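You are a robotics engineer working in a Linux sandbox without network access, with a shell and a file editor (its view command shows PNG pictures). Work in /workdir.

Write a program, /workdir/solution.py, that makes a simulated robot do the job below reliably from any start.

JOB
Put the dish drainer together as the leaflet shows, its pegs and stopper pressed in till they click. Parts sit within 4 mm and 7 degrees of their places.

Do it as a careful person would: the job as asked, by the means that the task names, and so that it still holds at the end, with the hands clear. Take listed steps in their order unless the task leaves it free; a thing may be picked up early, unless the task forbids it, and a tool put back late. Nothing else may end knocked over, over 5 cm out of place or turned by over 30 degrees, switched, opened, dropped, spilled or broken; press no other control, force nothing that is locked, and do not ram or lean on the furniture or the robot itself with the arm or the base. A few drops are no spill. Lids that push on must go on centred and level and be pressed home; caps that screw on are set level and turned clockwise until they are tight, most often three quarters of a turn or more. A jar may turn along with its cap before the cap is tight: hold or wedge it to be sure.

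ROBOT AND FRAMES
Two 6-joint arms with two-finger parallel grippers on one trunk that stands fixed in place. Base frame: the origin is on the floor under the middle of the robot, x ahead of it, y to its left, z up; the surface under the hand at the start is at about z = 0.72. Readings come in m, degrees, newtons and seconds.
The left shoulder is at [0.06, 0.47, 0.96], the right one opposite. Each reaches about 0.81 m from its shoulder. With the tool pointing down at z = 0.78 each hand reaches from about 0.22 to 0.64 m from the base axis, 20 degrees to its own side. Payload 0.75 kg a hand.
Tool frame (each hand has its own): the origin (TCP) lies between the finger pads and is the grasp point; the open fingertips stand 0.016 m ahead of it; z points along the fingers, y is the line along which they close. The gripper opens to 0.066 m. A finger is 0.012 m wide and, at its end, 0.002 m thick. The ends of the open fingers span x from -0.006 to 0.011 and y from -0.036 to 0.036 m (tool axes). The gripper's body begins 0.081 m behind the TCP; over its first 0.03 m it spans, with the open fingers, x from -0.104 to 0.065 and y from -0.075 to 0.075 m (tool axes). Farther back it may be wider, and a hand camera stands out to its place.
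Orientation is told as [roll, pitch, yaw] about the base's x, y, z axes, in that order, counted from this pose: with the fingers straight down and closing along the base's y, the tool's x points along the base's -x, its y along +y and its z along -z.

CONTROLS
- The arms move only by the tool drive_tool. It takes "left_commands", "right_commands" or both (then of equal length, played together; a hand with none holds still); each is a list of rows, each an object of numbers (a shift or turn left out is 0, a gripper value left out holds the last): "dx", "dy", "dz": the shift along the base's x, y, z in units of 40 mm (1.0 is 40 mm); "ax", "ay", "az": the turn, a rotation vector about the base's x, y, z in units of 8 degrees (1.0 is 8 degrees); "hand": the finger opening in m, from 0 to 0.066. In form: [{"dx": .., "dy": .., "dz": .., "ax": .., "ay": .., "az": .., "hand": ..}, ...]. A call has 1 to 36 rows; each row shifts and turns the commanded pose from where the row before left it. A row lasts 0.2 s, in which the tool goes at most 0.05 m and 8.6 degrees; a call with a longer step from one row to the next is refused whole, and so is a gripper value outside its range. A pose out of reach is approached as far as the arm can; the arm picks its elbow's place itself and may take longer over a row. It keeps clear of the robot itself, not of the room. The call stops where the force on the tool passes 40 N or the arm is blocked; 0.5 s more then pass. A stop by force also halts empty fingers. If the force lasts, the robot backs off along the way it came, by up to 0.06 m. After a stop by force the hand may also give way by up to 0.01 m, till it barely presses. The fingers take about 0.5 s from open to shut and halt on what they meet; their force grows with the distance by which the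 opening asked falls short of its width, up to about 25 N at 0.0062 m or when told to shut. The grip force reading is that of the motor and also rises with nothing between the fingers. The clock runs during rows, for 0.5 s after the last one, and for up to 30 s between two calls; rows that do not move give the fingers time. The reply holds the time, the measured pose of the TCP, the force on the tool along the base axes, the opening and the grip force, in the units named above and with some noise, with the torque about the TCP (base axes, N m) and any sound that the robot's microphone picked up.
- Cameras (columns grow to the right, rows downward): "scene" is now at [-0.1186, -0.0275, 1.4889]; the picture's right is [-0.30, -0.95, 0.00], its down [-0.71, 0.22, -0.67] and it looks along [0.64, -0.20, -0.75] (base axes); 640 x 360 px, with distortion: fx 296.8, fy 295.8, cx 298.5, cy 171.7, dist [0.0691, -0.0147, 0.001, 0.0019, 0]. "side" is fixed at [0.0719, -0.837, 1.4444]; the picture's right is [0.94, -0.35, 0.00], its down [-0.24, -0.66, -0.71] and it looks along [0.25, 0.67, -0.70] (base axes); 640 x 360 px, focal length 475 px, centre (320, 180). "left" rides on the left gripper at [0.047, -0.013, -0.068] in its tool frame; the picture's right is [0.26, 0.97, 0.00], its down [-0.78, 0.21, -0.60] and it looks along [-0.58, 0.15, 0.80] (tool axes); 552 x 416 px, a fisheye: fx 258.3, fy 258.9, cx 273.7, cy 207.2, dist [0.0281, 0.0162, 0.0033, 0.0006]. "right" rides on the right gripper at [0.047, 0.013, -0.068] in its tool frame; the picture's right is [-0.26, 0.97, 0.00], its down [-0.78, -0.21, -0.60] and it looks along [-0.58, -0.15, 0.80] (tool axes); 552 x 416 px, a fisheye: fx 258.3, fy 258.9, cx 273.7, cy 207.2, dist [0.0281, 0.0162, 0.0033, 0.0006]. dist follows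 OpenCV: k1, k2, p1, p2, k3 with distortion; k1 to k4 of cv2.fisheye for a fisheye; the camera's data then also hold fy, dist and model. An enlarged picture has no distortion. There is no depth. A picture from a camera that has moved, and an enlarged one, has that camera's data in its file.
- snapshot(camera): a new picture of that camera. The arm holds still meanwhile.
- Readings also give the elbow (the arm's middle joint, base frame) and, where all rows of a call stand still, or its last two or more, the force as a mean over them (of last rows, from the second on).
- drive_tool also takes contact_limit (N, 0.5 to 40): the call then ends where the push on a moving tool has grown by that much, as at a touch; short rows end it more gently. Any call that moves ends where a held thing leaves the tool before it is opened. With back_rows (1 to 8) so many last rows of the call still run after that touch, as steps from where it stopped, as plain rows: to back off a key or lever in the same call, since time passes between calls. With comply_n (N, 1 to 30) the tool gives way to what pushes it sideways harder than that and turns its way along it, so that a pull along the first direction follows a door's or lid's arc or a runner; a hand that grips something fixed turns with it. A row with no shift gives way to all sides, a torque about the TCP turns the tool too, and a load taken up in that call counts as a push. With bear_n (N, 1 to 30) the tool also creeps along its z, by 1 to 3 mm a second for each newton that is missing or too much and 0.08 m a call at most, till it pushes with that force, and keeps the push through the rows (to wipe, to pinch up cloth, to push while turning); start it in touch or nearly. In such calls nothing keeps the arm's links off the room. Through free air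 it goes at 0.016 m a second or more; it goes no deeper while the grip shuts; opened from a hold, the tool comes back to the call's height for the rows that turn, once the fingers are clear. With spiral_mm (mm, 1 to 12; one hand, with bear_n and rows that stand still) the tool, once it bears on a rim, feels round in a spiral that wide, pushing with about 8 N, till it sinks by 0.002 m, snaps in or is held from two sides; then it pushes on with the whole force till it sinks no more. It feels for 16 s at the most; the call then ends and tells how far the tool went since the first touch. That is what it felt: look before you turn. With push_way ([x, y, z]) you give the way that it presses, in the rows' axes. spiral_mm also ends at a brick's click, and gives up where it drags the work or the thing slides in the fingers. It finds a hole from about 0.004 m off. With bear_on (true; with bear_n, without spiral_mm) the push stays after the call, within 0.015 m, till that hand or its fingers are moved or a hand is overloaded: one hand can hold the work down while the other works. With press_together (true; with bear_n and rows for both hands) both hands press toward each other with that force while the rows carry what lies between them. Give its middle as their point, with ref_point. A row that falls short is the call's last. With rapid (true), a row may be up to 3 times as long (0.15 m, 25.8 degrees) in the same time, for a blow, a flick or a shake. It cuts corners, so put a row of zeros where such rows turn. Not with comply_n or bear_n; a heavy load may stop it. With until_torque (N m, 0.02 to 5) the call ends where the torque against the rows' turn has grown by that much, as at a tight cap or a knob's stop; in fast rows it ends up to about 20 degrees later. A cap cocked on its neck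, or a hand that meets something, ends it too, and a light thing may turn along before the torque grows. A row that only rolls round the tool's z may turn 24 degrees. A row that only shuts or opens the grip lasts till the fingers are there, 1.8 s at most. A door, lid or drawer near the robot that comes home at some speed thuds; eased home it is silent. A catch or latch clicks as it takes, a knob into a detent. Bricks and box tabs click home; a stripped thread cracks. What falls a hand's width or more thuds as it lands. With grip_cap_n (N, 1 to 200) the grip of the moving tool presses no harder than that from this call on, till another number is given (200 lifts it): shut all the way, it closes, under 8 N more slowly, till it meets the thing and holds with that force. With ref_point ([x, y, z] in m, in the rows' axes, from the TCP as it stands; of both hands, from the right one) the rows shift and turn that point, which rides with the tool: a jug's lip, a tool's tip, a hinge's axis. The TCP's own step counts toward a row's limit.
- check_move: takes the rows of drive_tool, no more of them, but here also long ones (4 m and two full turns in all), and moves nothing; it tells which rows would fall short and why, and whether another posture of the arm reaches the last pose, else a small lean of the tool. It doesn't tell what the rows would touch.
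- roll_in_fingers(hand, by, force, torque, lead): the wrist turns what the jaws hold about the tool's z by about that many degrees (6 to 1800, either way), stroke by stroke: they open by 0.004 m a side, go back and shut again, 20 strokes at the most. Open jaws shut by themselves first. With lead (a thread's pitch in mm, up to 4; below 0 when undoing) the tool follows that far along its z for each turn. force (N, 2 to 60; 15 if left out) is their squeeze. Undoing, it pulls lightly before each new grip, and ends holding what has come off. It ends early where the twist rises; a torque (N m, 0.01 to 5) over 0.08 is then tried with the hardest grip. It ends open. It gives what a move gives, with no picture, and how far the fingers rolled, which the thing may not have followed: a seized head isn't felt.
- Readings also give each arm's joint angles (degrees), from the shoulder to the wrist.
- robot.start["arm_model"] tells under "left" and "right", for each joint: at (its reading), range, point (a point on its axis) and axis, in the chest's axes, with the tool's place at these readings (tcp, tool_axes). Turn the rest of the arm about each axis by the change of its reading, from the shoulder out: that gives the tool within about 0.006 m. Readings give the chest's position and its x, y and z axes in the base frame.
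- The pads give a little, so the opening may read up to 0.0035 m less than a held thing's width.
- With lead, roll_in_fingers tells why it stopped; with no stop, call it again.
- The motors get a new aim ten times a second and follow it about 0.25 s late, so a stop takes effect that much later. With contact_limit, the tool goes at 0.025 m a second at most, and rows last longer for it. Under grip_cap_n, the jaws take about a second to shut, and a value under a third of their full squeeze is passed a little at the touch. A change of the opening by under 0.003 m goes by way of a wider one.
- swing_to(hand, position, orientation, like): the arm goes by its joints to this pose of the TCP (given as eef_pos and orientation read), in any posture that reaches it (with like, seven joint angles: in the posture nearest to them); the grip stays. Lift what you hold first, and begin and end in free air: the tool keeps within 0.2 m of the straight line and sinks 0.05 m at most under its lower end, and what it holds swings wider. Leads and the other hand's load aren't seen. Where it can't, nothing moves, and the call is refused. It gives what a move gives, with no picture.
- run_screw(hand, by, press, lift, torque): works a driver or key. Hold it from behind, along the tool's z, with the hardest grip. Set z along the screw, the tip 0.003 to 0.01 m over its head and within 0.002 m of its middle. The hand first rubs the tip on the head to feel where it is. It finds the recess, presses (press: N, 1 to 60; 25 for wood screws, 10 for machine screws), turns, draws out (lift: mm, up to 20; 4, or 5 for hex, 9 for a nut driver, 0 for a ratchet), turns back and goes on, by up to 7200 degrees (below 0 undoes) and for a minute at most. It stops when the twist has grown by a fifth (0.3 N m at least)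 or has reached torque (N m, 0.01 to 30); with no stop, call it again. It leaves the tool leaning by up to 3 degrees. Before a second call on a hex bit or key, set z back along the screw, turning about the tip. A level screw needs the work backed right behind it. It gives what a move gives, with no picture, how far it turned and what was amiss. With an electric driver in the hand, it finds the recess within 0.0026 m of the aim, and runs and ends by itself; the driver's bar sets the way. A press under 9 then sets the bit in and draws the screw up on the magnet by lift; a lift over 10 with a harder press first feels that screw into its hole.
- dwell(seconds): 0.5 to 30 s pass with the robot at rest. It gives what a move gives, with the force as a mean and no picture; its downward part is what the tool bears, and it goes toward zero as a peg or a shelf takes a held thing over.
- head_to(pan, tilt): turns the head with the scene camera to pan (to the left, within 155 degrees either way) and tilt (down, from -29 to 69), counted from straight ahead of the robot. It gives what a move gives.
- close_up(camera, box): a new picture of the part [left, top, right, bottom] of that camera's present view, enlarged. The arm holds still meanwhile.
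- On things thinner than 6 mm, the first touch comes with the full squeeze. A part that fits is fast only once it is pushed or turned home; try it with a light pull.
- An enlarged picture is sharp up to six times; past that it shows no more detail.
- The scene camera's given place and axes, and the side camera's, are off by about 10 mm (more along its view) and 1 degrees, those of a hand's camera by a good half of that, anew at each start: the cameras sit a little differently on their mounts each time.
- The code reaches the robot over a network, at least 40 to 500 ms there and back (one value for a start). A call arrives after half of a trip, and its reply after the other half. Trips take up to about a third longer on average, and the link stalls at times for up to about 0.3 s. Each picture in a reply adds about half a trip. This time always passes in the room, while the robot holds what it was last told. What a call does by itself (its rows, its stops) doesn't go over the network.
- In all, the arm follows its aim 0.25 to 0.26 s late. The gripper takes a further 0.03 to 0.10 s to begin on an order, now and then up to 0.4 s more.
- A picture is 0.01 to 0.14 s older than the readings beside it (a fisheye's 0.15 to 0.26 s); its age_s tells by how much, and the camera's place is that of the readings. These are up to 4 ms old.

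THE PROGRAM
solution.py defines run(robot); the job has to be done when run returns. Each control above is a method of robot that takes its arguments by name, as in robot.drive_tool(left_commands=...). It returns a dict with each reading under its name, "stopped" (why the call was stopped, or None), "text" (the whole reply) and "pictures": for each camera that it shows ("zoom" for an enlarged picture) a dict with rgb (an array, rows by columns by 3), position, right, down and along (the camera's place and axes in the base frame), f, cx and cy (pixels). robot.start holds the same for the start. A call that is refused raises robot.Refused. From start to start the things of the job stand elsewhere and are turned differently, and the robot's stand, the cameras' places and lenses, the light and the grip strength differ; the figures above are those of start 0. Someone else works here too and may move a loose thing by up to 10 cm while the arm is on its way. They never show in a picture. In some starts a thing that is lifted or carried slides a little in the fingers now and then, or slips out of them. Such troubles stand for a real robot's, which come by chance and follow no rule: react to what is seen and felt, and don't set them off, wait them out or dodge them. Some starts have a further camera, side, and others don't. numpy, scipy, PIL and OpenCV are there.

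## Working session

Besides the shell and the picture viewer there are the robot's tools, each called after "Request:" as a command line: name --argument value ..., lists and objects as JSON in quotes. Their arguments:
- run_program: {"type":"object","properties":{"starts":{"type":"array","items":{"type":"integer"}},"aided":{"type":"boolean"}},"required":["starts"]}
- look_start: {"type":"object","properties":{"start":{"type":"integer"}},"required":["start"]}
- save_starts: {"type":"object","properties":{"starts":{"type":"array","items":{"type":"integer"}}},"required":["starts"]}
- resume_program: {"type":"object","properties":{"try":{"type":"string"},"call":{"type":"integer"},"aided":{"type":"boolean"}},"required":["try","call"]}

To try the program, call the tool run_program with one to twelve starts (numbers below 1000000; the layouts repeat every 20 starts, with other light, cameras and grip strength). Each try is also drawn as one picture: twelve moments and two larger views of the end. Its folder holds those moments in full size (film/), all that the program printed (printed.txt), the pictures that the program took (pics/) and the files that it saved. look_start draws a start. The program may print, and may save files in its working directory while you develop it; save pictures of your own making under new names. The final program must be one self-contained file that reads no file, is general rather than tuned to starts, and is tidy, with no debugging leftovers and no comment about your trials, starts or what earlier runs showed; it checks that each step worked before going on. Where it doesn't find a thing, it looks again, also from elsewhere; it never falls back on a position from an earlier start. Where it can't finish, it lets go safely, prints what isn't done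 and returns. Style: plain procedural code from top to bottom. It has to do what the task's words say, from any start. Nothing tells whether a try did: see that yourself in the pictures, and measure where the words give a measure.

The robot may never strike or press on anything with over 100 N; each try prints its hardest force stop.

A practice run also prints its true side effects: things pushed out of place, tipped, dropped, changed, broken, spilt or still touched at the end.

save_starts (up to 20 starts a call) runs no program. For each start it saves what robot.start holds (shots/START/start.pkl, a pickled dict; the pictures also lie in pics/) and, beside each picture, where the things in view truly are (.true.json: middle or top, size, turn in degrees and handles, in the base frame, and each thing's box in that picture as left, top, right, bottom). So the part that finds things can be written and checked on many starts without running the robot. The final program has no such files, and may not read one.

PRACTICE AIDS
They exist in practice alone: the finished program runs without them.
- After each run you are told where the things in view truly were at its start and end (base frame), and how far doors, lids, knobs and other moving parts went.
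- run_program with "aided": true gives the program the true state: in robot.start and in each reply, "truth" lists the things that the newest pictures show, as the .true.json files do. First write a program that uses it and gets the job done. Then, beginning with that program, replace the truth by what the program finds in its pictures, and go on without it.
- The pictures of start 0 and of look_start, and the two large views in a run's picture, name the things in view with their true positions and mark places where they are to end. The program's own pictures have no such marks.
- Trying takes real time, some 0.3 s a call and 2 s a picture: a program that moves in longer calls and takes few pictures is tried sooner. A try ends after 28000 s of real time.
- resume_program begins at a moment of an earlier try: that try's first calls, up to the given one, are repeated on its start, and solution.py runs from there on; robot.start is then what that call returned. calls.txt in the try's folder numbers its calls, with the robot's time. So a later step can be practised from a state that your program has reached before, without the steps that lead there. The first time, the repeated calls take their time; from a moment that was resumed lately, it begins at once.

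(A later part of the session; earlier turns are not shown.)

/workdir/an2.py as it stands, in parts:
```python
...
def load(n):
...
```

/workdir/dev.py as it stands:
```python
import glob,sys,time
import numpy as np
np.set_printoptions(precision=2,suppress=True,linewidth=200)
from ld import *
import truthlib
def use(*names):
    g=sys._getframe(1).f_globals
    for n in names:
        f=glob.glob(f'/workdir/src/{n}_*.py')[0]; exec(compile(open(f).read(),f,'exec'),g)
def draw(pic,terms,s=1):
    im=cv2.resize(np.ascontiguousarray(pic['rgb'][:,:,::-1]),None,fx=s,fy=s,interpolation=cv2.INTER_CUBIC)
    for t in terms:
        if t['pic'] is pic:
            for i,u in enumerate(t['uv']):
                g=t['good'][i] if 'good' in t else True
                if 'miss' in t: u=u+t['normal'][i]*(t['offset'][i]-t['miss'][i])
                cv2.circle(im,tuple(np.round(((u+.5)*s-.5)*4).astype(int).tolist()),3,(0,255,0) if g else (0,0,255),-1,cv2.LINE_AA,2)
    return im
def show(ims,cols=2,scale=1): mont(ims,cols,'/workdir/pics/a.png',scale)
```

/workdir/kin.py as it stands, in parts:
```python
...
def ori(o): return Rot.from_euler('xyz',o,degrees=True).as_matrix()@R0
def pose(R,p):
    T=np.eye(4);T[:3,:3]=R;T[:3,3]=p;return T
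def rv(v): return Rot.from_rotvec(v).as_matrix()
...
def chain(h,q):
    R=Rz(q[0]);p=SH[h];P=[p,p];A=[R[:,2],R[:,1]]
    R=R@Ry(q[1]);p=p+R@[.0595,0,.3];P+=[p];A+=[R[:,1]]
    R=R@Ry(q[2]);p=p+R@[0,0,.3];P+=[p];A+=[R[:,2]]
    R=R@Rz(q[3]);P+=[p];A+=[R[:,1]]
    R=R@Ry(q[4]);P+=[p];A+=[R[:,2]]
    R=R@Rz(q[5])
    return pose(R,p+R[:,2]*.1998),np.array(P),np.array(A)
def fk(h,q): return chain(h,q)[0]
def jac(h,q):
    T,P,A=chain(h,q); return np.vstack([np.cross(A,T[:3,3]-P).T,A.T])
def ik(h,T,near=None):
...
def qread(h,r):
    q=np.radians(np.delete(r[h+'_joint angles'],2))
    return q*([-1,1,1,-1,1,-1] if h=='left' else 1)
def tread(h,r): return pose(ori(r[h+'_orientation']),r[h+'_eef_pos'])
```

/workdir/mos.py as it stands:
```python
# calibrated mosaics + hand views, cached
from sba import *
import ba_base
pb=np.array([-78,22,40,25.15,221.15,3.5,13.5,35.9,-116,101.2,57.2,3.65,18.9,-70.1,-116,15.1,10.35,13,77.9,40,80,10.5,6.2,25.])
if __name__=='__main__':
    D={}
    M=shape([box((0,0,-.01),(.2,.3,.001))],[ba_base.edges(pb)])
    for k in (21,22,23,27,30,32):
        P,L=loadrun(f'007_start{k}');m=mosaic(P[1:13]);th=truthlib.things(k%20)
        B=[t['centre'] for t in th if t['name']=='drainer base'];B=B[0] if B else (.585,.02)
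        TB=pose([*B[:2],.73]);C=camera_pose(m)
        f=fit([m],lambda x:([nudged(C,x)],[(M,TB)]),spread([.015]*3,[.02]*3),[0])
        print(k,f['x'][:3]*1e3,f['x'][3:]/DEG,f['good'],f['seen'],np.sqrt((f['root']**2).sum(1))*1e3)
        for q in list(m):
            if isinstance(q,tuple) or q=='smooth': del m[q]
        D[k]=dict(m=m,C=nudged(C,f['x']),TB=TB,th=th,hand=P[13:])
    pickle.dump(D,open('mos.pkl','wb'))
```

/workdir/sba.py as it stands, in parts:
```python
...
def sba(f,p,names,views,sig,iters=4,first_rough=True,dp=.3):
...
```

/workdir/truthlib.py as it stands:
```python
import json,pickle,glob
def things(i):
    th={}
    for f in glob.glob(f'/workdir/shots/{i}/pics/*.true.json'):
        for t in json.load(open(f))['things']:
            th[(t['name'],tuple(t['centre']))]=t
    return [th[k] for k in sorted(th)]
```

View /workdir/pics/a.png

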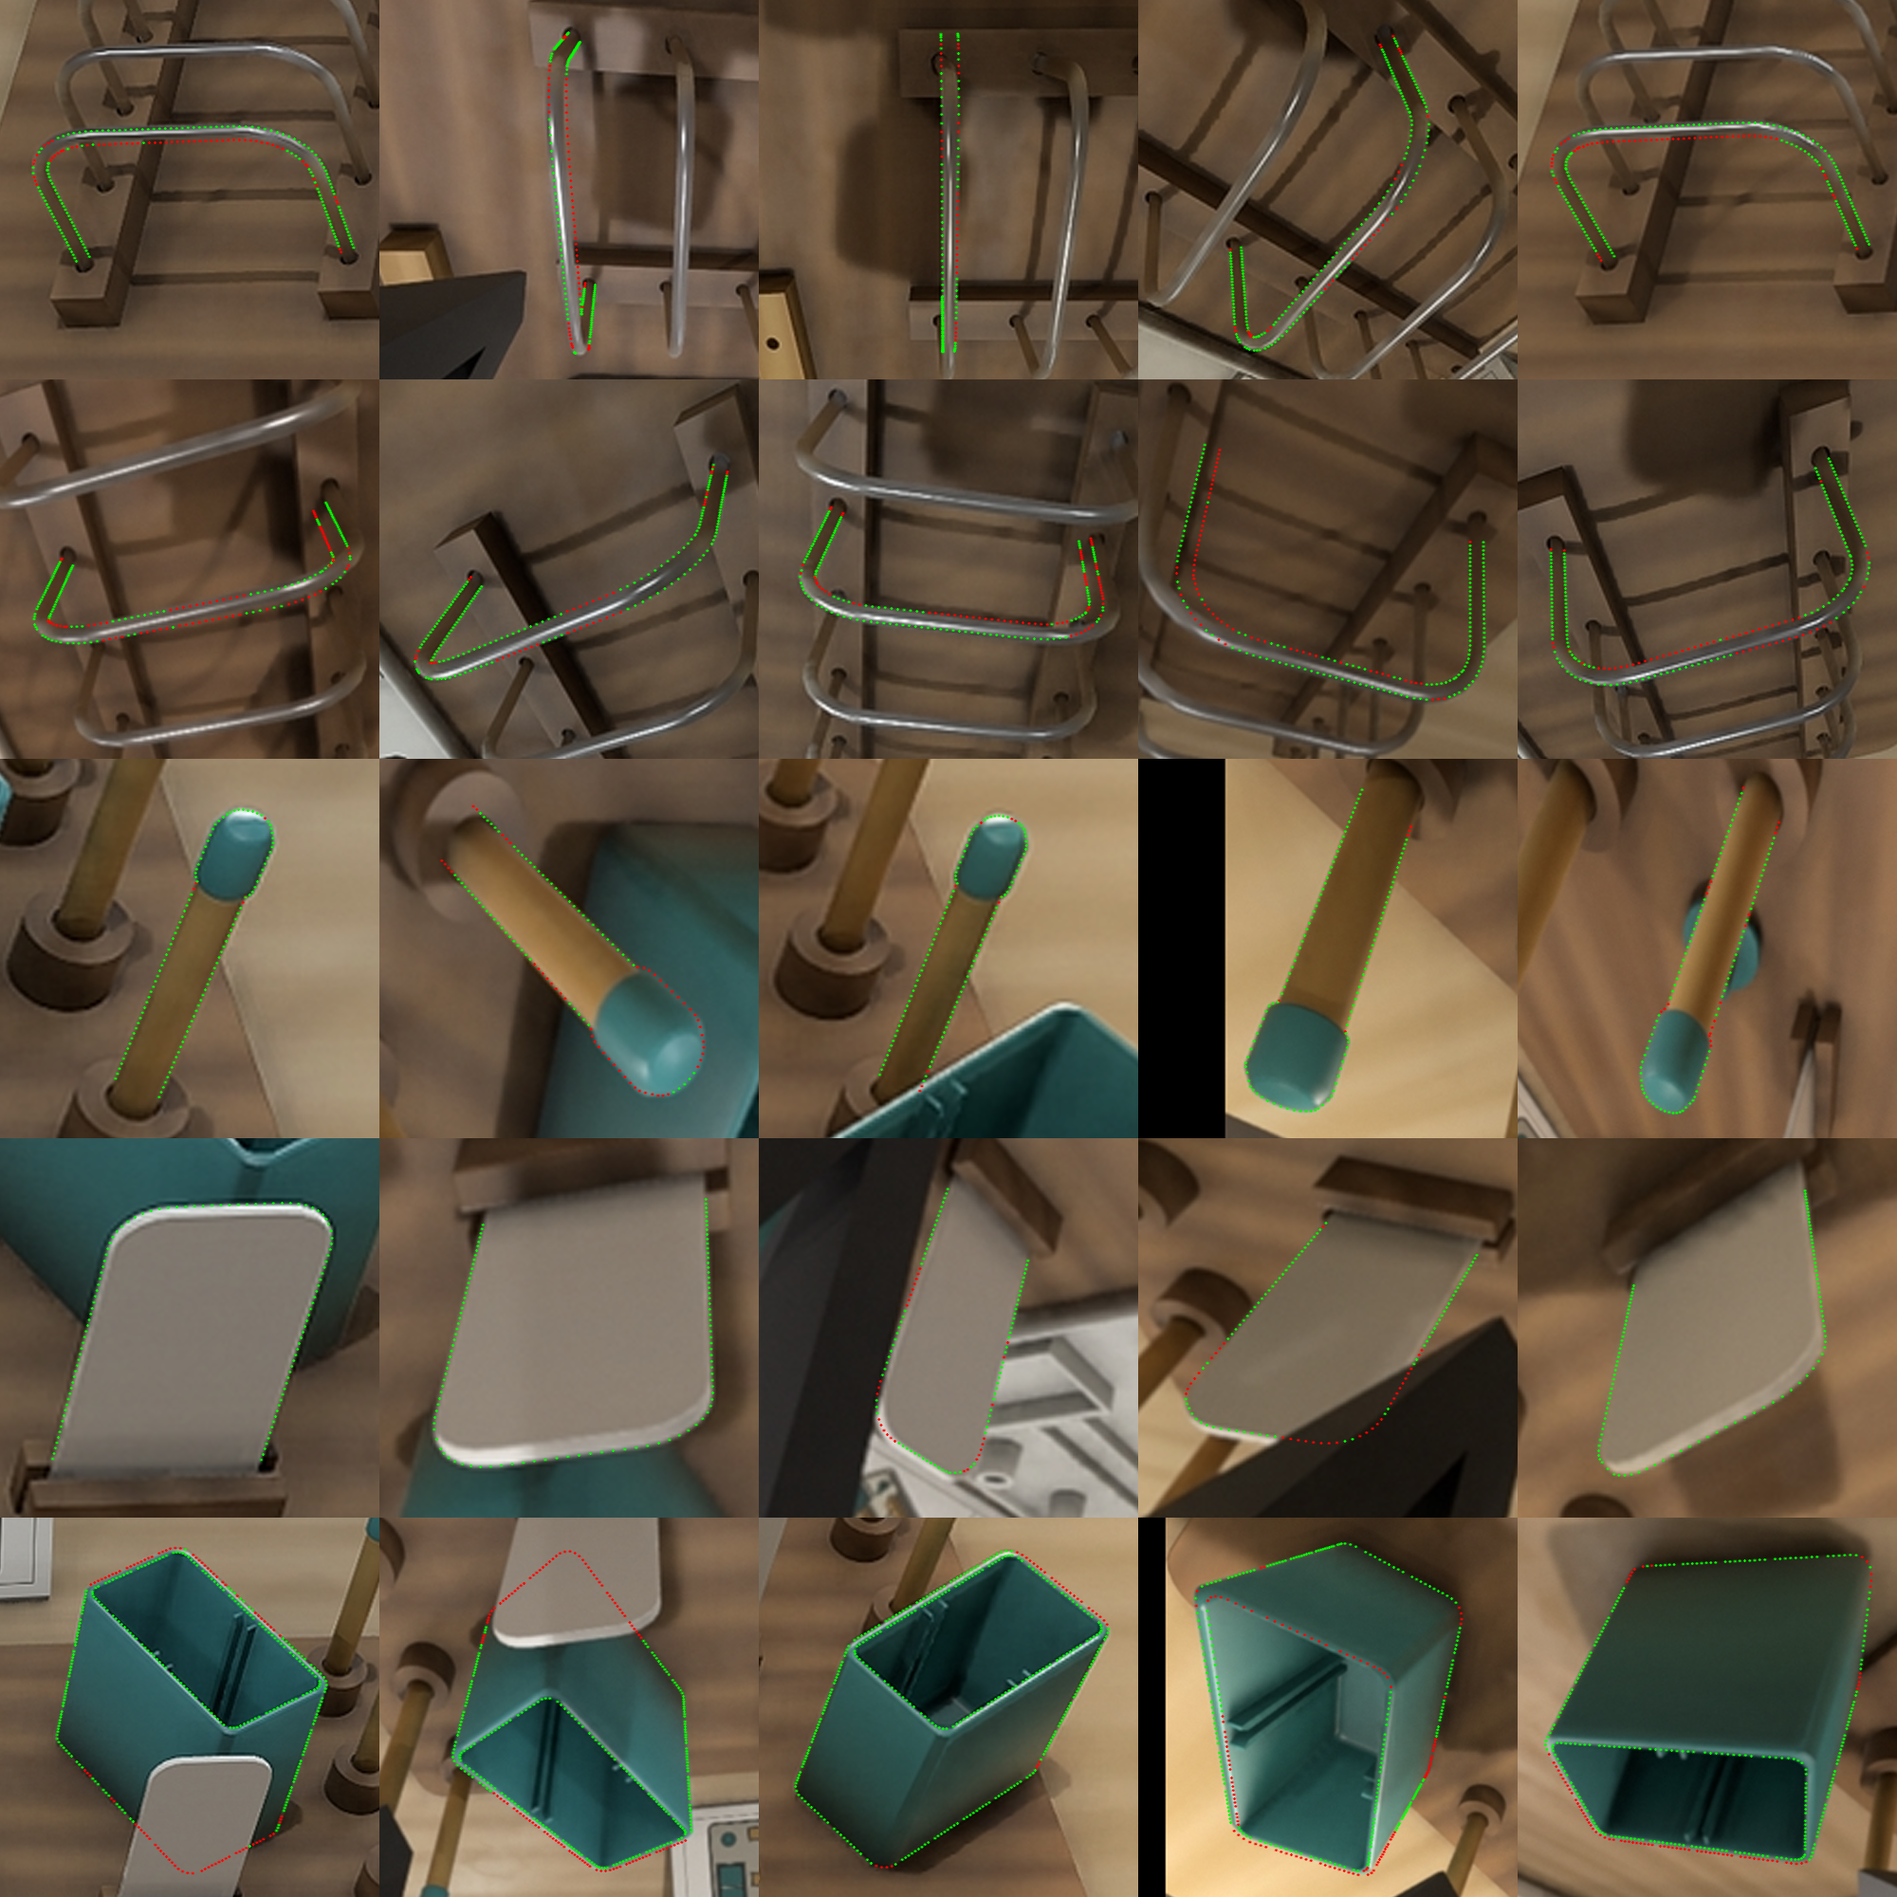

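```bash
cd /workdir
cat > an3.py <<'E'
from dev import *
import kin
from kin import *
def qest(h,r):
    q=qread(h,r);T=tread(h,r);F=fk(h,q);J=jac(h,q)
    e=np.r_[T[:3,3]-F[:3,3],Rot.from_matrix(T[:3,:3]@F[:3,:3].T).as_rotvec()]
    W=np.r_[[1/.0001]*3,[1/np.radians(.1)]*3];A=np.vstack([J*W[:,None],np.eye(6)/np.radians(.05)])
    return q+np.linalg.lstsq(A,np.r_[e*W,np.zeros(6)],rcond=None)[0]
def data(run):
    L=pickle.load(open(glob.glob(f'runs/{run}*')[0]+'/log.pkl','rb'));C={};c={};out={'left':[],'right':[]};last={}
    for n,kw,r in L:
        if n=='swing_to':
            h=kw['hand'];C[h]=pose(ori(kw['orientation']),kw['position']);c[h]=ik(h,C[h]);last[h]=qest(h,r)
        if n=='drive_tool':
            for h in C:
                if h+'_commands' in kw:
                    for row in kw[h+'_commands']:
                        C[h]=pose(rv(np.radians([8*row.get(k,0) for k in('ax','ay','az')]))@C[h][:3,:3],C[h][:3,3]+[.04*row.get(k,0) for k in('dx','dy','dz')])
                    q=qest(h,r);cc=ik(h,C[h])
                    if cc is None: continue
                    if abs(cc[3]-q[3])>1.5: cc[3]-=np.pi*np.sign(cc[3]-q[3]);cc[4]*=-1;cc[5]-=np.pi*np.sign(cc[5]-q[5])
                    w=np.r_[r[h+'_contact_force'],r[h+'_torque']]
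                    out[h].append((q,cc,q-last[h],jac(h,q).T@w,len(kw[h+'_commands'])));last[h]=q
    return out
def levers(h,q):
    T,P,A=chain(h,q);pts=[P[2],P[3],T[:3,3],P[3]+T[:3,0]];first=[2,3,6,6];B=np.zeros((6,4))
    for k,(p,f) in enumerate(zip(pts,first)):
        for i in range(f): B[i,k]=np.cross(A[i],p-(P[i] if k<3 else P[3]))[2]*9.81
    return B
if __name__=='__main__':
  for run in ['006_start0','006_start1','006_start3']+[f'007_start{k}' for k in (21,22,23,27,30,32)]:
    d=data(run);rows=[(h,*x) for h in d for x in d[h] if abs(x[0][4])>.15]
    e=np.array([x[2]-x[1] for x in rows]);dq=np.array([x[3] for x in rows]);tau=np.array([x[4] for x in rows]);B=np.array([levers(x[0],x[1]) for x in rows])
    s='';s2=''
    for j in range(6):
        A=np.c_[e[:,j],B[:,j]];k=np.linalg.lstsq(A,tau[:,j],rcond=1e-4)[0]
        s+=f' | kp {-k[0]:.1f} m {np.round(k[1:],2).tolist() if j in(1,2,4) else ""} r {np.std(tau[:,j]-A@k):.2f}'
    print(run,len(rows),s)
E
python an3.py
```

```text
006_start0 58  | kp 54.7 m  r 0.39 | kp -1.1 m [-0.43, -0.15, 0.35, 0.09] r 0.94 | kp 246.2 m [0.0, 1.61, -0.96, -0.06] r 1.24 | kp 5.0 m  r 0.16 | kp -96.0 m [-0.0, -0.0, -2.37, -0.1] r 1.70 | kp -1.6 m  r 0.04
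006_start1 58  | kp 12.0 m  r 0.46 | kp -8.8 m [-0.55, -0.28, 0.37, 0.04] r 1.03 | kp 225.4 m [-0.0, -0.67, 1.23, 0.12] r 2.07 | kp -6.5 m  r 0.16 | kp -39.7 m [0.0, 0.0, 1.21, 0.02] r 2.09 | kp 0.5 m  r 0.03
006_start3 58  | kp 27.9 m  r 0.51 | kp 6.5 m [-0.74, -0.07, 0.32, 0.07] r 0.74 | kp 249.2 m [0.0, 0.4, -0.04, -0.07] r 1.75 | kp 6.0 m  r 0.16 | kp -98.9 m [-0.0, -0.0, -0.24, 0.02] r 1.63 | kp 1.8 m  r 0.04
007_start21 56  | kp 23.8 m  r 0.34 | kp 56.8 m [-0.2, -0.36, 0.51, -0.03] r 0.96 | kp 170.8 m [0.0, -0.1, 0.53, -0.04] r 1.25 | kp -9.4 m  r 0.22 | kp 18.1 m [0.0, -0.0, 0.32, -0.01] r 1.12 | kp 0.5 m  r 0.03
007_start22 56  | kp 9.8 m  r 0.35 | kp 40.5 m [-0.05, -0.39, 0.53, 0.02] r 1.20 | kp 133.8 m [-0.0, -0.5, 0.45, -0.16] r 1.39 | kp -5.2 m  r 0.18 | kp -33.2 m [-0.0, 0.0, -0.15, -0.02] r 1.27 | kp -0.1 m  r 0.03
007_start23 56  | kp 22.9 m  r 0.27 | kp 59.9 m [-0.57, 0.32, 0.06, 0.02] r 0.93 | kp 172.4 m [0.0, 1.28, -0.52, 0.04] r 0.83 | kp -13.0 m  r 0.17 | kp -23.6 m [-0.0, 0.0, -0.51, -0.05] r 0.94 | kp -0.1 m  r 0.03
007_start27 56  | kp 13.6 m  r 0.25 | kp 45.6 m [-0.04, -0.46, 0.61, 0.03] r 0.84 | kp 167.0 m [-0.0, 0.52, 0.06, 0.06] r 1.12 | kp -10.5 m  r 0.18 | kp -2.5 m [-0.0, 0.0, 0.34, 0.01] r 0.96 | kp -0.3 m  r 0.03
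007_start30 56  | kp 12.9 m  r 0.39 | kp 49.8 m [0.16, -0.66, 0.54, -0.1] r 1.19 | kp 190.6 m [-0.0, -0.37, 0.16, -0.23] r 1.20 | kp -18.5 m  r 0.21 | kp -26.2 m [-0.0, -0.0, -0.23, -0.01] r 1.24 | kp 0.4 m  r 0.03
007_start32 56  | kp 24.1 m  r 0.43 | kp 59.8 m [-0.19, 0.53, -0.31, -0.03] r 1.46 | kp 180.1 m [-0.0, -0.36, 0.37, -0.1] r 1.37 | kp -22.8 m  r 0.19 | kp -10.2 m [-0.0, -0.0, -1.43, -0.05] r 1.50 | kp -0.4 m  r 0.02
```

```bash
cd /workdir && cat > an4.py <<'E'
from an3 import *
R=[]
for run in ['006_start0','006_start1','006_start3']+[f'007_start{k}' for k in (21,22,23,27,30,32)]:
    d=data(run)
    for h in d:
        for x in d[h]:
            if abs(x[0][4])>.15: R.append((run,h,*x))
e=np.degrees([x[3]-x[2] for x in R]);dq=np.degrees([x[4] for x in R]);B=np.array([levers(x[1],x[2]) for x in R]);N=np.array([x[6] for x in R])
ids=np.array([x[0][-2:]+x[1][0] for x in R])
for j in range(6):
    m=abs(dq[:,j])>.5;s=np.sign(dq[:,j]);v=dq[:,j]/(N-1)
    tg=B[:,j,:]
    A=np.c_[tg,s,s[:,None]*tg[:,:3] if j in(1,2) else s*abs(tg[:,2]),v][m];k=np.linalg.lstsq(A,e[m,j],rcond=1e-4)[0];r=e[m,j]-A@k
    print('joint',j,m.sum(),k.round(3),'res',r.std().round(3))
    g=tg[m]@k[:4];f=A[:,4:]@k[4:]
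    out=[]
    for i in sorted(set(ids)):
        mm=ids[m]==i;AA=np.c_[g,f][mm];kk=np.linalg.lstsq(AA,e[m,j][mm],rcond=1e-6)[0];out.append(f'{i}:{kk[0]:.2f},{kk[1]:.2f}({np.std(e[m,j][mm]-AA@kk):.2f})')
    print('   ',' '.join(out))
E
python an4.py
```

```text
joint 0 337 [ 0.    0.   -0.    0.    0.12  0.    0.04] res 0.169
    21l:0.00,1.07(0.07) 21r:0.00,1.10(0.19) 22l:0.00,1.18(0.20) 22r:0.00,0.63(0.22) 23l:0.00,0.94(0.16) 23r:0.00,0.95(0.14) 27l:0.00,1.29(0.16) 27r:0.00,1.09(0.27) 30l:0.00,1.00(0.08) 30r:0.00,0.65(0.19) 32l:0.00,0.90(0.12) 32r:0.00,1.38(0.10) t0l:0.00,1.10(0.08) t0r:0.00,0.93(0.11) t1l:0.00,1.22(0.07) t1r:0.00,0.83(0.09) t3l:0.00,1.20(0.13) t3r:0.00,0.86(0.10)
joint 1 435 [ 0.11  0.22  0.06  0.02  0.27 -0.01 -0.09 -0.08  0.04] res 0.275
    21l:0.97,0.91(0.14) 21r:0.92,1.05(0.18) 22l:1.12,1.05(0.31) 22r:1.03,0.95(0.35) 23l:0.86,1.01(0.20) 23r:0.93,1.02(0.18) 27l:1.03,1.05(0.18) 27r:1.04,1.01(0.25) 30l:0.98,1.04(0.18) 30r:0.96,0.92(0.17) 32l:1.01,0.89(0.17) 32r:1.07,1.00(0.51) t0l:0.99,1.13(0.20) t0r:0.96,1.05(0.27) t1l:1.10,1.00(0.18) t1r:0.99,1.02(0.25) t3l:1.01,0.99(0.15) t3r:0.94,0.97(0.24)
joint 2 455 [ 0.    0.06  0.07 -0.01 -0.04  0.   -0.15 -0.01  0.03] res 0.337
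    21l:1.21,1.00(0.21) 21r:1.30,1.06(0.28) 22l:0.95,0.95(0.43) 22r:1.26,1.15(0.41) 23l:1.18,1.07(0.24) 23r:1.29,0.85(0.26) 27l:0.83,0.84(0.17) 27r:1.06,0.84(0.30) 30l:0.80,1.05(0.25) 30r:0.82,1.16(0.25) 32l:1.14,1.08(0.25) 32r:0.68,1.14(0.42) t0l:1.38,1.16(0.32) t0r:0.95,1.13(0.20) t1l:-0.02,0.88(0.37) t1r:1.02,1.04(0.30) t3l:0.92,0.73(0.24) t3r:1.04,0.71(0.28)
joint 3 372 [ 0.    0.    0.16 -0.01  0.1   0.12  0.04] res 0.203
    21l:2.19,0.94(0.12) 21r:0.53,1.34(0.15) 22l:0.78,1.12(0.06) 22r:0.83,0.56(0.34) 23l:-0.80,1.15(0.17) 23r:0.74,0.95(0.15) 27l:1.12,1.13(0.26) 27r:0.80,1.12(0.16) 30l:1.03,1.07(0.15) 30r:0.91,1.12(0.20) 32l:0.85,1.02(0.11) 32r:1.38,0.92(0.16) t0l:1.49,0.90(0.11) t0r:0.11,1.50(0.20) t1l:1.48,0.97(0.18) t1r:1.43,0.80(0.15) t3l:1.04,0.98(0.17) t3r:4.06,0.02(0.16)
joint 4 460 [ 0.   -0.    0.08  0.    0.26  0.04  0.01] res 0.255
    21l:1.94,1.14(0.14) 21r:4.04,0.89(0.24) 22l:2.38,0.82(0.27) 22r:2.39,0.94(0.28) 23l:1.40,0.99(0.19) 23r:0.56,1.05(0.19) 27l:1.71,1.18(0.19) 27r:3.62,1.01(0.25) 30l:0.61,1.02(0.21) 30r:0.54,0.84(0.26) 32l:-0.38,1.20(0.22) 32r:-0.55,0.98(0.24) t0l:4.69,0.76(0.25) t0r:2.09,1.01(0.17) t1l:-6.64,1.51(0.26) t1r:1.78,1.01(0.26) t3l:1.44,0.64(0.19) t3r:-0.70,1.01(0.22)
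joint 5 436 [ 0.    0.    0.   -0.01  0.18  0.    0.02] res 0.272
    21l:-16.52,0.92(0.16) 21r:-5.77,1.51(0.23) 22l:48.42,1.11(0.25) 22r:-12.94,0.61(0.42) 23l:8.44,0.54(0.22) 23r:2.95,0.93(0.20) 27l:-10.69,0.97(0.32) 27r:20.36,1.03(0.27) 30l:-1.02,1.06(0.17) 30r:-2.62,1.04(0.28) 32l:-15.42,1.00(0.21) 32r:-3.07,1.08(0.22) t0l:21.85,0.90(0.15) t0r:2.38,0.90(0.25) t1l:-51.32,0.86(0.17) t1r:12.98,0.82(0.19) t3l:-6.92,1.20(0.21) t3r:-0.18,0.94(0.26)
```

```bash
cd /workdir && cat > an5.py <<'E'
from an3 import *
L=pickle.load(open('runs/005_start12/log.pkl','rb'));print(len(L),set(l[0] for l in L))
d=data('005_start12')
for h in d:
    print(h,len(d[h]))
x=d['right']
pc=None
for i,(q,c,dq,tau,n) in enumerate(x[:75]):
    print(i,n,'dc',np.degrees(c-(pc if pc is not None else c)),'dq',np.degrees(dq),'u',np.degrees(c-q));pc=c
E
python an5.py
```

```text
197 {'swing_to', 'dwell', 'drive_tool'}
left 185
right 185
0 6 dc [0. 0. 0. 0. 0. 0.] dq [-7.09 -8.66 15.36 -0.08 -6.99 -7.09] u [-0.34 -1.62  0.27  0.2  -0.3  -0.27]
1 1 dc [ 0.64  1.38  0.26  2.61  1.9  -2.98] dq [ 0.19 -0.23  0.27  2.39  1.6  -2.99] u [ 0.11 -0.01  0.27  0.41 -0.   -0.26]
2 1 dc [-0.6  -0.23 -1.42 -1.13  0.51  0.44] dq [-0.05  0.03 -0.41 -0.76  0.38  0.41] u [-0.44 -0.28 -0.74  0.05  0.14 -0.22]
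3 1 dc [ 0.26 -0.16 -0.51  0.31  0.04 -0.27] dq [-0.05  0.03 -0.55 -0.04  0.11 -0.01] u [-0.13 -0.46 -0.69  0.39  0.06 -0.48]
4 4 dc [ 0.26 -1.96  1.01  0.55 -4.08  3.55] dq [ 0.33 -0.66  0.08  0.62 -3.77  3.3 ] u [-0.2  -1.76  0.25  0.32 -0.25 -0.23]
5 1 dc [-0.49 -1.05 -0.15  0.89 -0.81 -1.34] dq [-0.3  -1.11  0.04  0.97 -0.74 -1.13] u [-0.38 -1.7   0.06  0.24 -0.32 -0.45]
6 1 dc [-0.42  0.62 -0.19 -0.55  0.18  0.6 ] dq [-0.58 -0.06  0.02 -0.27 -0.02 -0.17] u [-0.22 -1.02 -0.15 -0.04 -0.12  0.32]
7 2 dc [ 3.04  1.16  2.53 -2.69  2.44  1.72] dq [ 2.82 -0.03  2.36 -2.74  2.06  2.4 ] u [-0.01  0.17  0.02  0.    0.26 -0.35]
8 3 dc [ 1.28  1.4  -1.46  1.09  1.44  1.37] dq [ 1.26  1.41 -0.43  0.91  1.17  0.78] u [ 0.02  0.16 -1.    0.19  0.54  0.24]
9 1 dc [ 0.42  0.59 -0.33  0.05 -0.08  0.6 ] dq [ 0.52  0.71 -0.43  0.02  0.28  1.  ] u [-0.08  0.04 -0.9   0.22  0.18 -0.16]
10 3 dc [-2.85 -1.68  2.81 -3.73  0.51 -6.29] dq [-2.47 -0.17  1.85 -3.46  0.62 -5.79] u [-0.46 -1.46  0.06 -0.05  0.06 -0.66]
11 1 dc [ 1.16 -0.82 -1.13 -0.64  0.26  0.16] dq [ 0.32 -1.14  0.04 -0.27  0.18 -0.8 ] u [ 0.39 -1.15 -1.1  -0.42  0.14  0.3 ]
12 3 dc [ 0.64 -0.18  0.07  0.13  0.49 -0.5 ] dq [ 0.89 -0.27 -0.08 -0.3   0.58 -0.31] u [ 0.13 -1.07 -0.94  0.01  0.05  0.11]
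13 3 dc [-6.3   0.12 -4.05  4.02 -4.15  4.15] dq [-6.39 -0.13 -3.71  4.   -3.88  3.4 ] u [ 0.23 -0.82 -1.28  0.03 -0.22  0.86]
14 1 dc [-0.03  1.43  0.83 -0.57 -0.69  1.09] dq [-0.1   0.01 -0.07 -0.29 -0.67  1.3 ] u [ 0.29  0.61 -0.39 -0.26 -0.24  0.65]
15 1 dc [0.53 0.44 0.24 0.64 0.6  0.35] dq [0.48 0.65 0.   0.23 0.17 0.4 ] u [ 0.35  0.4  -0.16  0.15  0.19  0.6 ]
16 4 dc [ 1.81  1.4   1.83 -0.51 -0.38 -2.5 ] dq [ 1.97  1.24  1.99 -0.22 -0.17 -1.79] u [ 0.2   0.57 -0.31 -0.14 -0.03 -0.11]
17 1 dc [ 1.43  0.27 -0.54 -0.94  0.52 -0.91] dq [ 1.36  0.65 -0.05 -1.1   0.39 -0.8 ] u [ 0.27  0.19 -0.8   0.02  0.1  -0.23]
18 1 dc [-0.45 -0.16 -0.61  0.32 -0.58 -0.15] dq [ 0.14  0.1  -0.44  0.02 -0.33  0.01] u [-0.32 -0.07 -0.98  0.32 -0.15 -0.38]
19 2 dc [-2.91 -5.15  3.    0.96  1.87 -1.11] dq [-2.97 -3.38  1.59  1.11  1.65 -1.2 ] u [-0.26 -1.84  0.43  0.16  0.08 -0.29]
20 3 dc [-1.22  0.24 -0.91  0.92 -0.03  1.47] dq [-1.33 -0.12  0.1   1.08  0.05  0.89] u [-0.15 -1.48 -0.58  0.01 -0.    0.28]
21 1 dc [ 0.22  0.58 -0.61  0.47 -0.17 -0.24] dq [ 0.01 -0.06 -0.53  0.19  0.08  0.19] u [ 0.05 -0.84 -0.66  0.29 -0.25 -0.15]
22 2 dc [ 4.81  3.5   1.1  -3.26  2.   -0.85] dq [ 4.55  2.22  0.21 -2.63  1.75 -0.89] u [ 0.31  0.44  0.23 -0.35 -0.   -0.11]
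23 1 dc [ 0.73  1.06 -1.08  0.61  0.96  1.45] dq [ 0.91  1.28 -0.26  0.31  1.33  1.  ] u [ 0.13  0.22 -0.6  -0.05 -0.37  0.34]
24 3 dc [ 0.58 -0.03  0.51  0.28 -0.29  0.37] dq [ 0.62  0.03 -0.01  0.12 -0.22  0.61] u [ 0.1   0.16 -0.08  0.12 -0.43  0.1 ]
25 2 dc [-3.02 -2.24 -3.49  2.78 -1.35  1.77] dq [-2.69 -0.56 -2.46  2.51 -1.59  1.79] u [-0.24 -1.53 -1.1   0.38 -0.2   0.08]
26 1 dc [ 0.1   0.94  1.49 -0.45 -0.99 -0.32] dq [-0.14 -0.04  0.54  0.07 -1.21 -0.2 ] u [-0.   -0.55 -0.15 -0.13  0.03 -0.04]
27 1 dc [-0.43  0.51  0.09 -0.02  0.56 -0.58] dq [-0.18 -0.01  0.12  0.02  0.22 -0.6 ] u [-0.26 -0.03 -0.18 -0.17  0.37 -0.02]
28 4 dc [ 3.46 -3.77  0.76 -4.99 -2.7   1.26] dq [ 2.76 -1.85  0.13 -4.83 -1.82  0.89] u [ 0.44 -1.95  0.44 -0.33 -0.5   0.34]
29 1 dc [ 0.65  0.44  0.33 -1.28 -0.76  0.22] dq [ 0.77 -0.13  0.64 -1.46 -1.02  0.39] u [ 0.32 -1.38  0.14 -0.15 -0.24  0.18]
30 1 dc [-0.51 -0.26  0.3   0.56 -0.22 -0.37] dq [-0.17  0.01 -0.    0.39  0.01 -0.47] u [-0.02 -1.65  0.45  0.03 -0.47  0.28]
31 1 dc [-2.32 -0.22  2.14  1.22  2.71 -2.79] dq [-2.3  -0.05  1.66  1.09  2.49 -2.41] u [-0.05 -1.83  0.93  0.15 -0.24 -0.1 ]
32 3 dc [ 0.06 -0.22 -1.38 -0.92  1.34 -1.01] dq [-0.16 -0.37 -0.03 -0.7   0.99 -0.91] u [ 0.17 -1.68 -0.42 -0.07  0.1  -0.2 ]
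33 1 dc [ 0.47  0.36  0.27  0.58  0.45 -0.45] dq [ 0.    0.01 -0.04  0.5   0.52 -1.  ] u [ 0.64 -1.33 -0.11  0.01  0.04  0.35]
34 2 dc [-3.44 -1.26 -2.81  5.64 -2.91  4.08] dq [-2.69 -0.71 -2.19  5.54 -2.7   4.12] u [-0.11 -1.88 -0.72  0.11 -0.18  0.31]
35 1 dc [ 1.45  1.01  0.83  1.17  0.39 -0.43] dq [ 1.22  0.   -0.06  1.19  0.02  0.19] u [ 0.12 -0.87  0.18  0.08  0.2  -0.3 ]
36 3 dc [ 0.24  0.36 -0.55  0.17 -0.12  0.16] dq [ 0.45  0.03 -0.01  0.07  0.08 -0.01] u [-0.09 -0.53 -0.36  0.19  0.   -0.13]
37 14 dc [  9.6   29.65 -39.75  -4.28  13.6    7.15] dq [  9.28  29.15 -39.41  -4.    13.72   6.82] u [ 0.23 -0.03 -0.7  -0.09 -0.12  0.19]
38 1 dc [-1.63  1.17  1.17 -1.83  2.83  1.03] dq [-1.17  1.13  0.32 -1.69  2.69  0.9 ] u [-0.23  0.01  0.16 -0.23  0.02  0.32]
39 1 dc [ 0.63  1.03  0.53 -0.39  0.23  0.19] dq [ 0.32  0.62  1.19 -0.4   0.09  0.49] u [ 0.09  0.42 -0.5  -0.22  0.16  0.02]
40 1 dc [-0.42  0.19  0.4   0.15 -0.43 -0.54] dq [-0.02  0.29  0.42  0.01 -0.48  0.02] u [-0.31  0.32 -0.52 -0.08  0.21 -0.53]
41 4 dc [-1.18 -0.76 -0.18  1.46 -3.86 -2.02] dq [-1.43  0.16 -0.01  1.39 -3.3  -2.71] u [-0.06 -0.6  -0.69 -0.01 -0.36  0.15]
42 1 dc [ 0.17 -0.34  0.37  0.28 -0.48 -0.59] dq [ 0.02  0.01 -0.02  0.01 -0.6  -0.19] u [ 0.09 -0.94 -0.31  0.25 -0.24 -0.24]
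43 1 dc [-0.1   0.48 -0.59  0.53  0.62 -0.33] dq [ 0.06 -0.   -0.12  0.48 -0.02 -0.31] u [-0.08 -0.46 -0.77  0.3   0.4  -0.27]
44 2 dc [ 3.14 -1.69  0.28  0.72 -0.41  4.87] dq [ 2.85  0.05 -0.15  0.72  0.21  4.2 ] u [ 0.21 -2.19 -0.33  0.31 -0.22  0.4 ]
45 3 dc [-1.07 -1.46 -0.2   0.79  0.34 -0.53] dq [-0.84 -1.16  0.02  0.98  0.04 -0.2 ] u [-0.02 -2.5  -0.55  0.11  0.08  0.07]
46 1 dc [-0.49 -0.42 -0.09  0.02 -0.43  0.39] dq [-0.23 -0.23 -0.16 -0.01 -0.03  0.5 ] u [-0.27 -2.68 -0.49  0.14 -0.32 -0.03]
47 2 dc [-0.38  3.17 -1.29  0.68  1.28 -3.03] dq [-0.53  0.71 -0.97  0.64  0.77 -2.89] u [-0.12 -0.22 -0.81  0.19  0.19 -0.17]
48 1 dc [ 0.52  0.2   0.39  1.19 -0.99 -1.05] dq [ 0.29  0.28 -0.19  1.09 -0.69 -0.91] u [ 0.11 -0.3  -0.24  0.28 -0.12 -0.32]
49 3 dc [-0.18 -0.04 -0.4  -0.2  -0.39 -0.31] dq [-0.    0.01 -0.09  0.12 -0.19 -0.49] u [-0.07 -0.35 -0.55 -0.03 -0.31 -0.14]
50 2 dc [-1.52 -1.06  1.02 -1.61  2.22 -0.3 ] dq [-1.24 -0.03  0.48 -1.53  1.4  -0.32] u [-0.35 -1.37 -0.   -0.11  0.51 -0.11]
51 1 dc [ 0.77 -0.04  0.63 -0.55  1.17 -0.7 ] dq [ 0.19  0.01  0.64 -0.61  1.31 -0.7 ] u [ 0.22 -1.43 -0.02 -0.05  0.37 -0.12]
52 1 dc [-0.54  0.24 -0.69 -0.44 -0.11 -0.17] dq [-0.06  0.01 -0.02 -0.38  0.2  -0.2 ] u [-0.26 -1.2  -0.68 -0.11  0.07 -0.09]
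53 4 dc [ 0.13  0.81 -0.34 -1.2  -3.77  4.07] dq [-0.13  0.   -0.33 -1.2  -3.33  3.7 ] u [-0.   -0.39 -0.7  -0.11 -0.37  0.28]
54 1 dc [-0.68  1.31 -1.42 -0.95 -0.77  0.7 ] dq [-0.37  1.38 -1.72 -0.9  -0.49  0.99] u [-0.31 -0.45 -0.4  -0.16 -0.65 -0.01]
55 1 dc [ 0.43 -0.07  0.53  0.14  0.41 -0.44] dq [ 0.05  0.05 -0.09 -0.01 -0.11 -0.09] u [ 0.07 -0.57  0.21  0.   -0.14 -0.36]
56 2 dc [ 4.5  -0.4  -2.66 -1.72  1.3  -1.84] dq [ 4.09  0.11 -1.32 -1.36  0.71 -2.19] u [ 0.47 -1.09 -1.13 -0.35  0.45 -0.01]
57 3 dc [-0.36 -0.77 -0.62 -0.24  1.39 -0.12] dq [-0.05  0.04 -1.17 -0.61  1.81 -0.5 ] u [ 0.16 -1.9  -0.58  0.02  0.03  0.37]
58 1 dc [ 0.11  0.41 -0.24 -0.36  0.32 -0.03] dq [-0.01 -0.04  0.   -0.01 -0.02  0.08] u [ 0.27 -1.44 -0.82 -0.33  0.36  0.26]
59 2 dc [-3.94 -3.62  3.12  5.65  0.44 -0.6 ] dq [-3.42 -2.47  1.91  4.91  0.74 -0.28] u [-0.24 -2.59  0.4   0.42  0.07 -0.07]
60 1 dc [ 0.65 -0.3  -0.   -0.9   1.29 -0.9 ] dq [ 0.22 -0.57  0.46 -0.4   0.76 -0.72] u [ 0.2  -2.33 -0.06 -0.08  0.59 -0.25]
61 3 dc [ 0.64  0.3   0.58  0.62  0.42 -0.53] dq [ 0.72 -0.02  0.21  0.32  1.11 -0.58] u [ 0.12 -2.01  0.31  0.22 -0.09 -0.2 ]
62 2 dc [ 2.91 -0.56 -0.19 -2.46 -0.87  2.57] dq [ 2.69 -0.1   0.23 -2.01 -0.69  2.09] u [ 0.34 -2.46 -0.12 -0.23 -0.28  0.29]
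63 1 dc [-0.95  0.85 -0.68  0.2   0.44 -0.9 ] dq [-0.32 -0.09 -0.12 -0.11  0.09 -0.2 ] u [-0.29 -1.52 -0.69  0.08  0.07 -0.41]
64 1 dc [-0.35  0.38  0.36  0.48 -0.51  0.35] dq [-0.32 -0.05 -0.01  0.24 -0.29 -0.19] u [-0.33 -1.1  -0.32  0.32 -0.15  0.12]
65 4 dc [ 2.13  3.49 -1.04  1.83 -4.13  3.24] dq [ 1.76  3.09 -1.4   2.08 -3.79  3.29] u [ 0.04 -0.69  0.04  0.08 -0.49  0.07]
66 1 dc [ 0.28 -0.88  0.33 -1.46 -1.16 -1.02] dq [ 0.17 -0.    0.01 -1.11 -1.3  -0.7 ] u [ 0.14 -1.57  0.36 -0.27 -0.36 -0.24]
67 1 dc [ 0.62 -0.21 -0.1  -0.28  0.67 -0.19] dq [ 0.71 -0.01  0.17 -0.61  0.39 -0.19] u [ 0.05 -1.77  0.09  0.06 -0.08 -0.24]
68 2 dc [-4.21  1.54  3.18  0.58  1.12 -0.14] dq [-3.9   0.09  3.24  0.39  0.69 -0.22] u [-0.26 -0.31  0.03  0.25  0.35 -0.16]
69 3 dc [-0.96 -0.09  1.48 -1.45 -0.39 -0.5 ] dq [-1.1  -0.04  1.69 -0.99 -0.09 -0.8 ] u [-0.12 -0.36 -0.18 -0.22  0.06  0.14]
70 1 dc [-0.35  0.45  0.2  -0.4  -0.52 -0.52] dq [-0.23  0.29  0.01 -0.48 -0.49 -0.18] u [-0.24 -0.2   0.01 -0.14  0.03 -0.2 ]
71 3 dc [-0.25 -1.7  -6.74  1.51  0.89  1.49] dq [-0.3   0.14 -5.82  1.19  0.77  1.09] u [-0.2  -2.03 -0.91  0.18  0.15  0.2 ]
72 1 dc [ 1.22  0.76 -0.01  1.03 -1.49  0.5 ] dq [ 0.94  0.01 -0.21  0.81 -1.22  0.71] u [ 0.09 -1.29 -0.71  0.4  -0.12 -0.01]
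73 3 dc [ 0.18 -0.35 -0.41  0.18 -0.   -0.44] dq [ 0.11  0.03 -0.58  0.6   0.01 -0.32] u [ 0.16 -1.67 -0.54 -0.02 -0.14 -0.13]
74 7 dc [ -3.85   4.33  -0.5   -5.01 -18.96  -4.69] dq [ -3.42   2.86  -0.43  -4.9  -18.5   -4.59] u [-0.27 -0.19 -0.61 -0.12 -0.59 -0.22]
```

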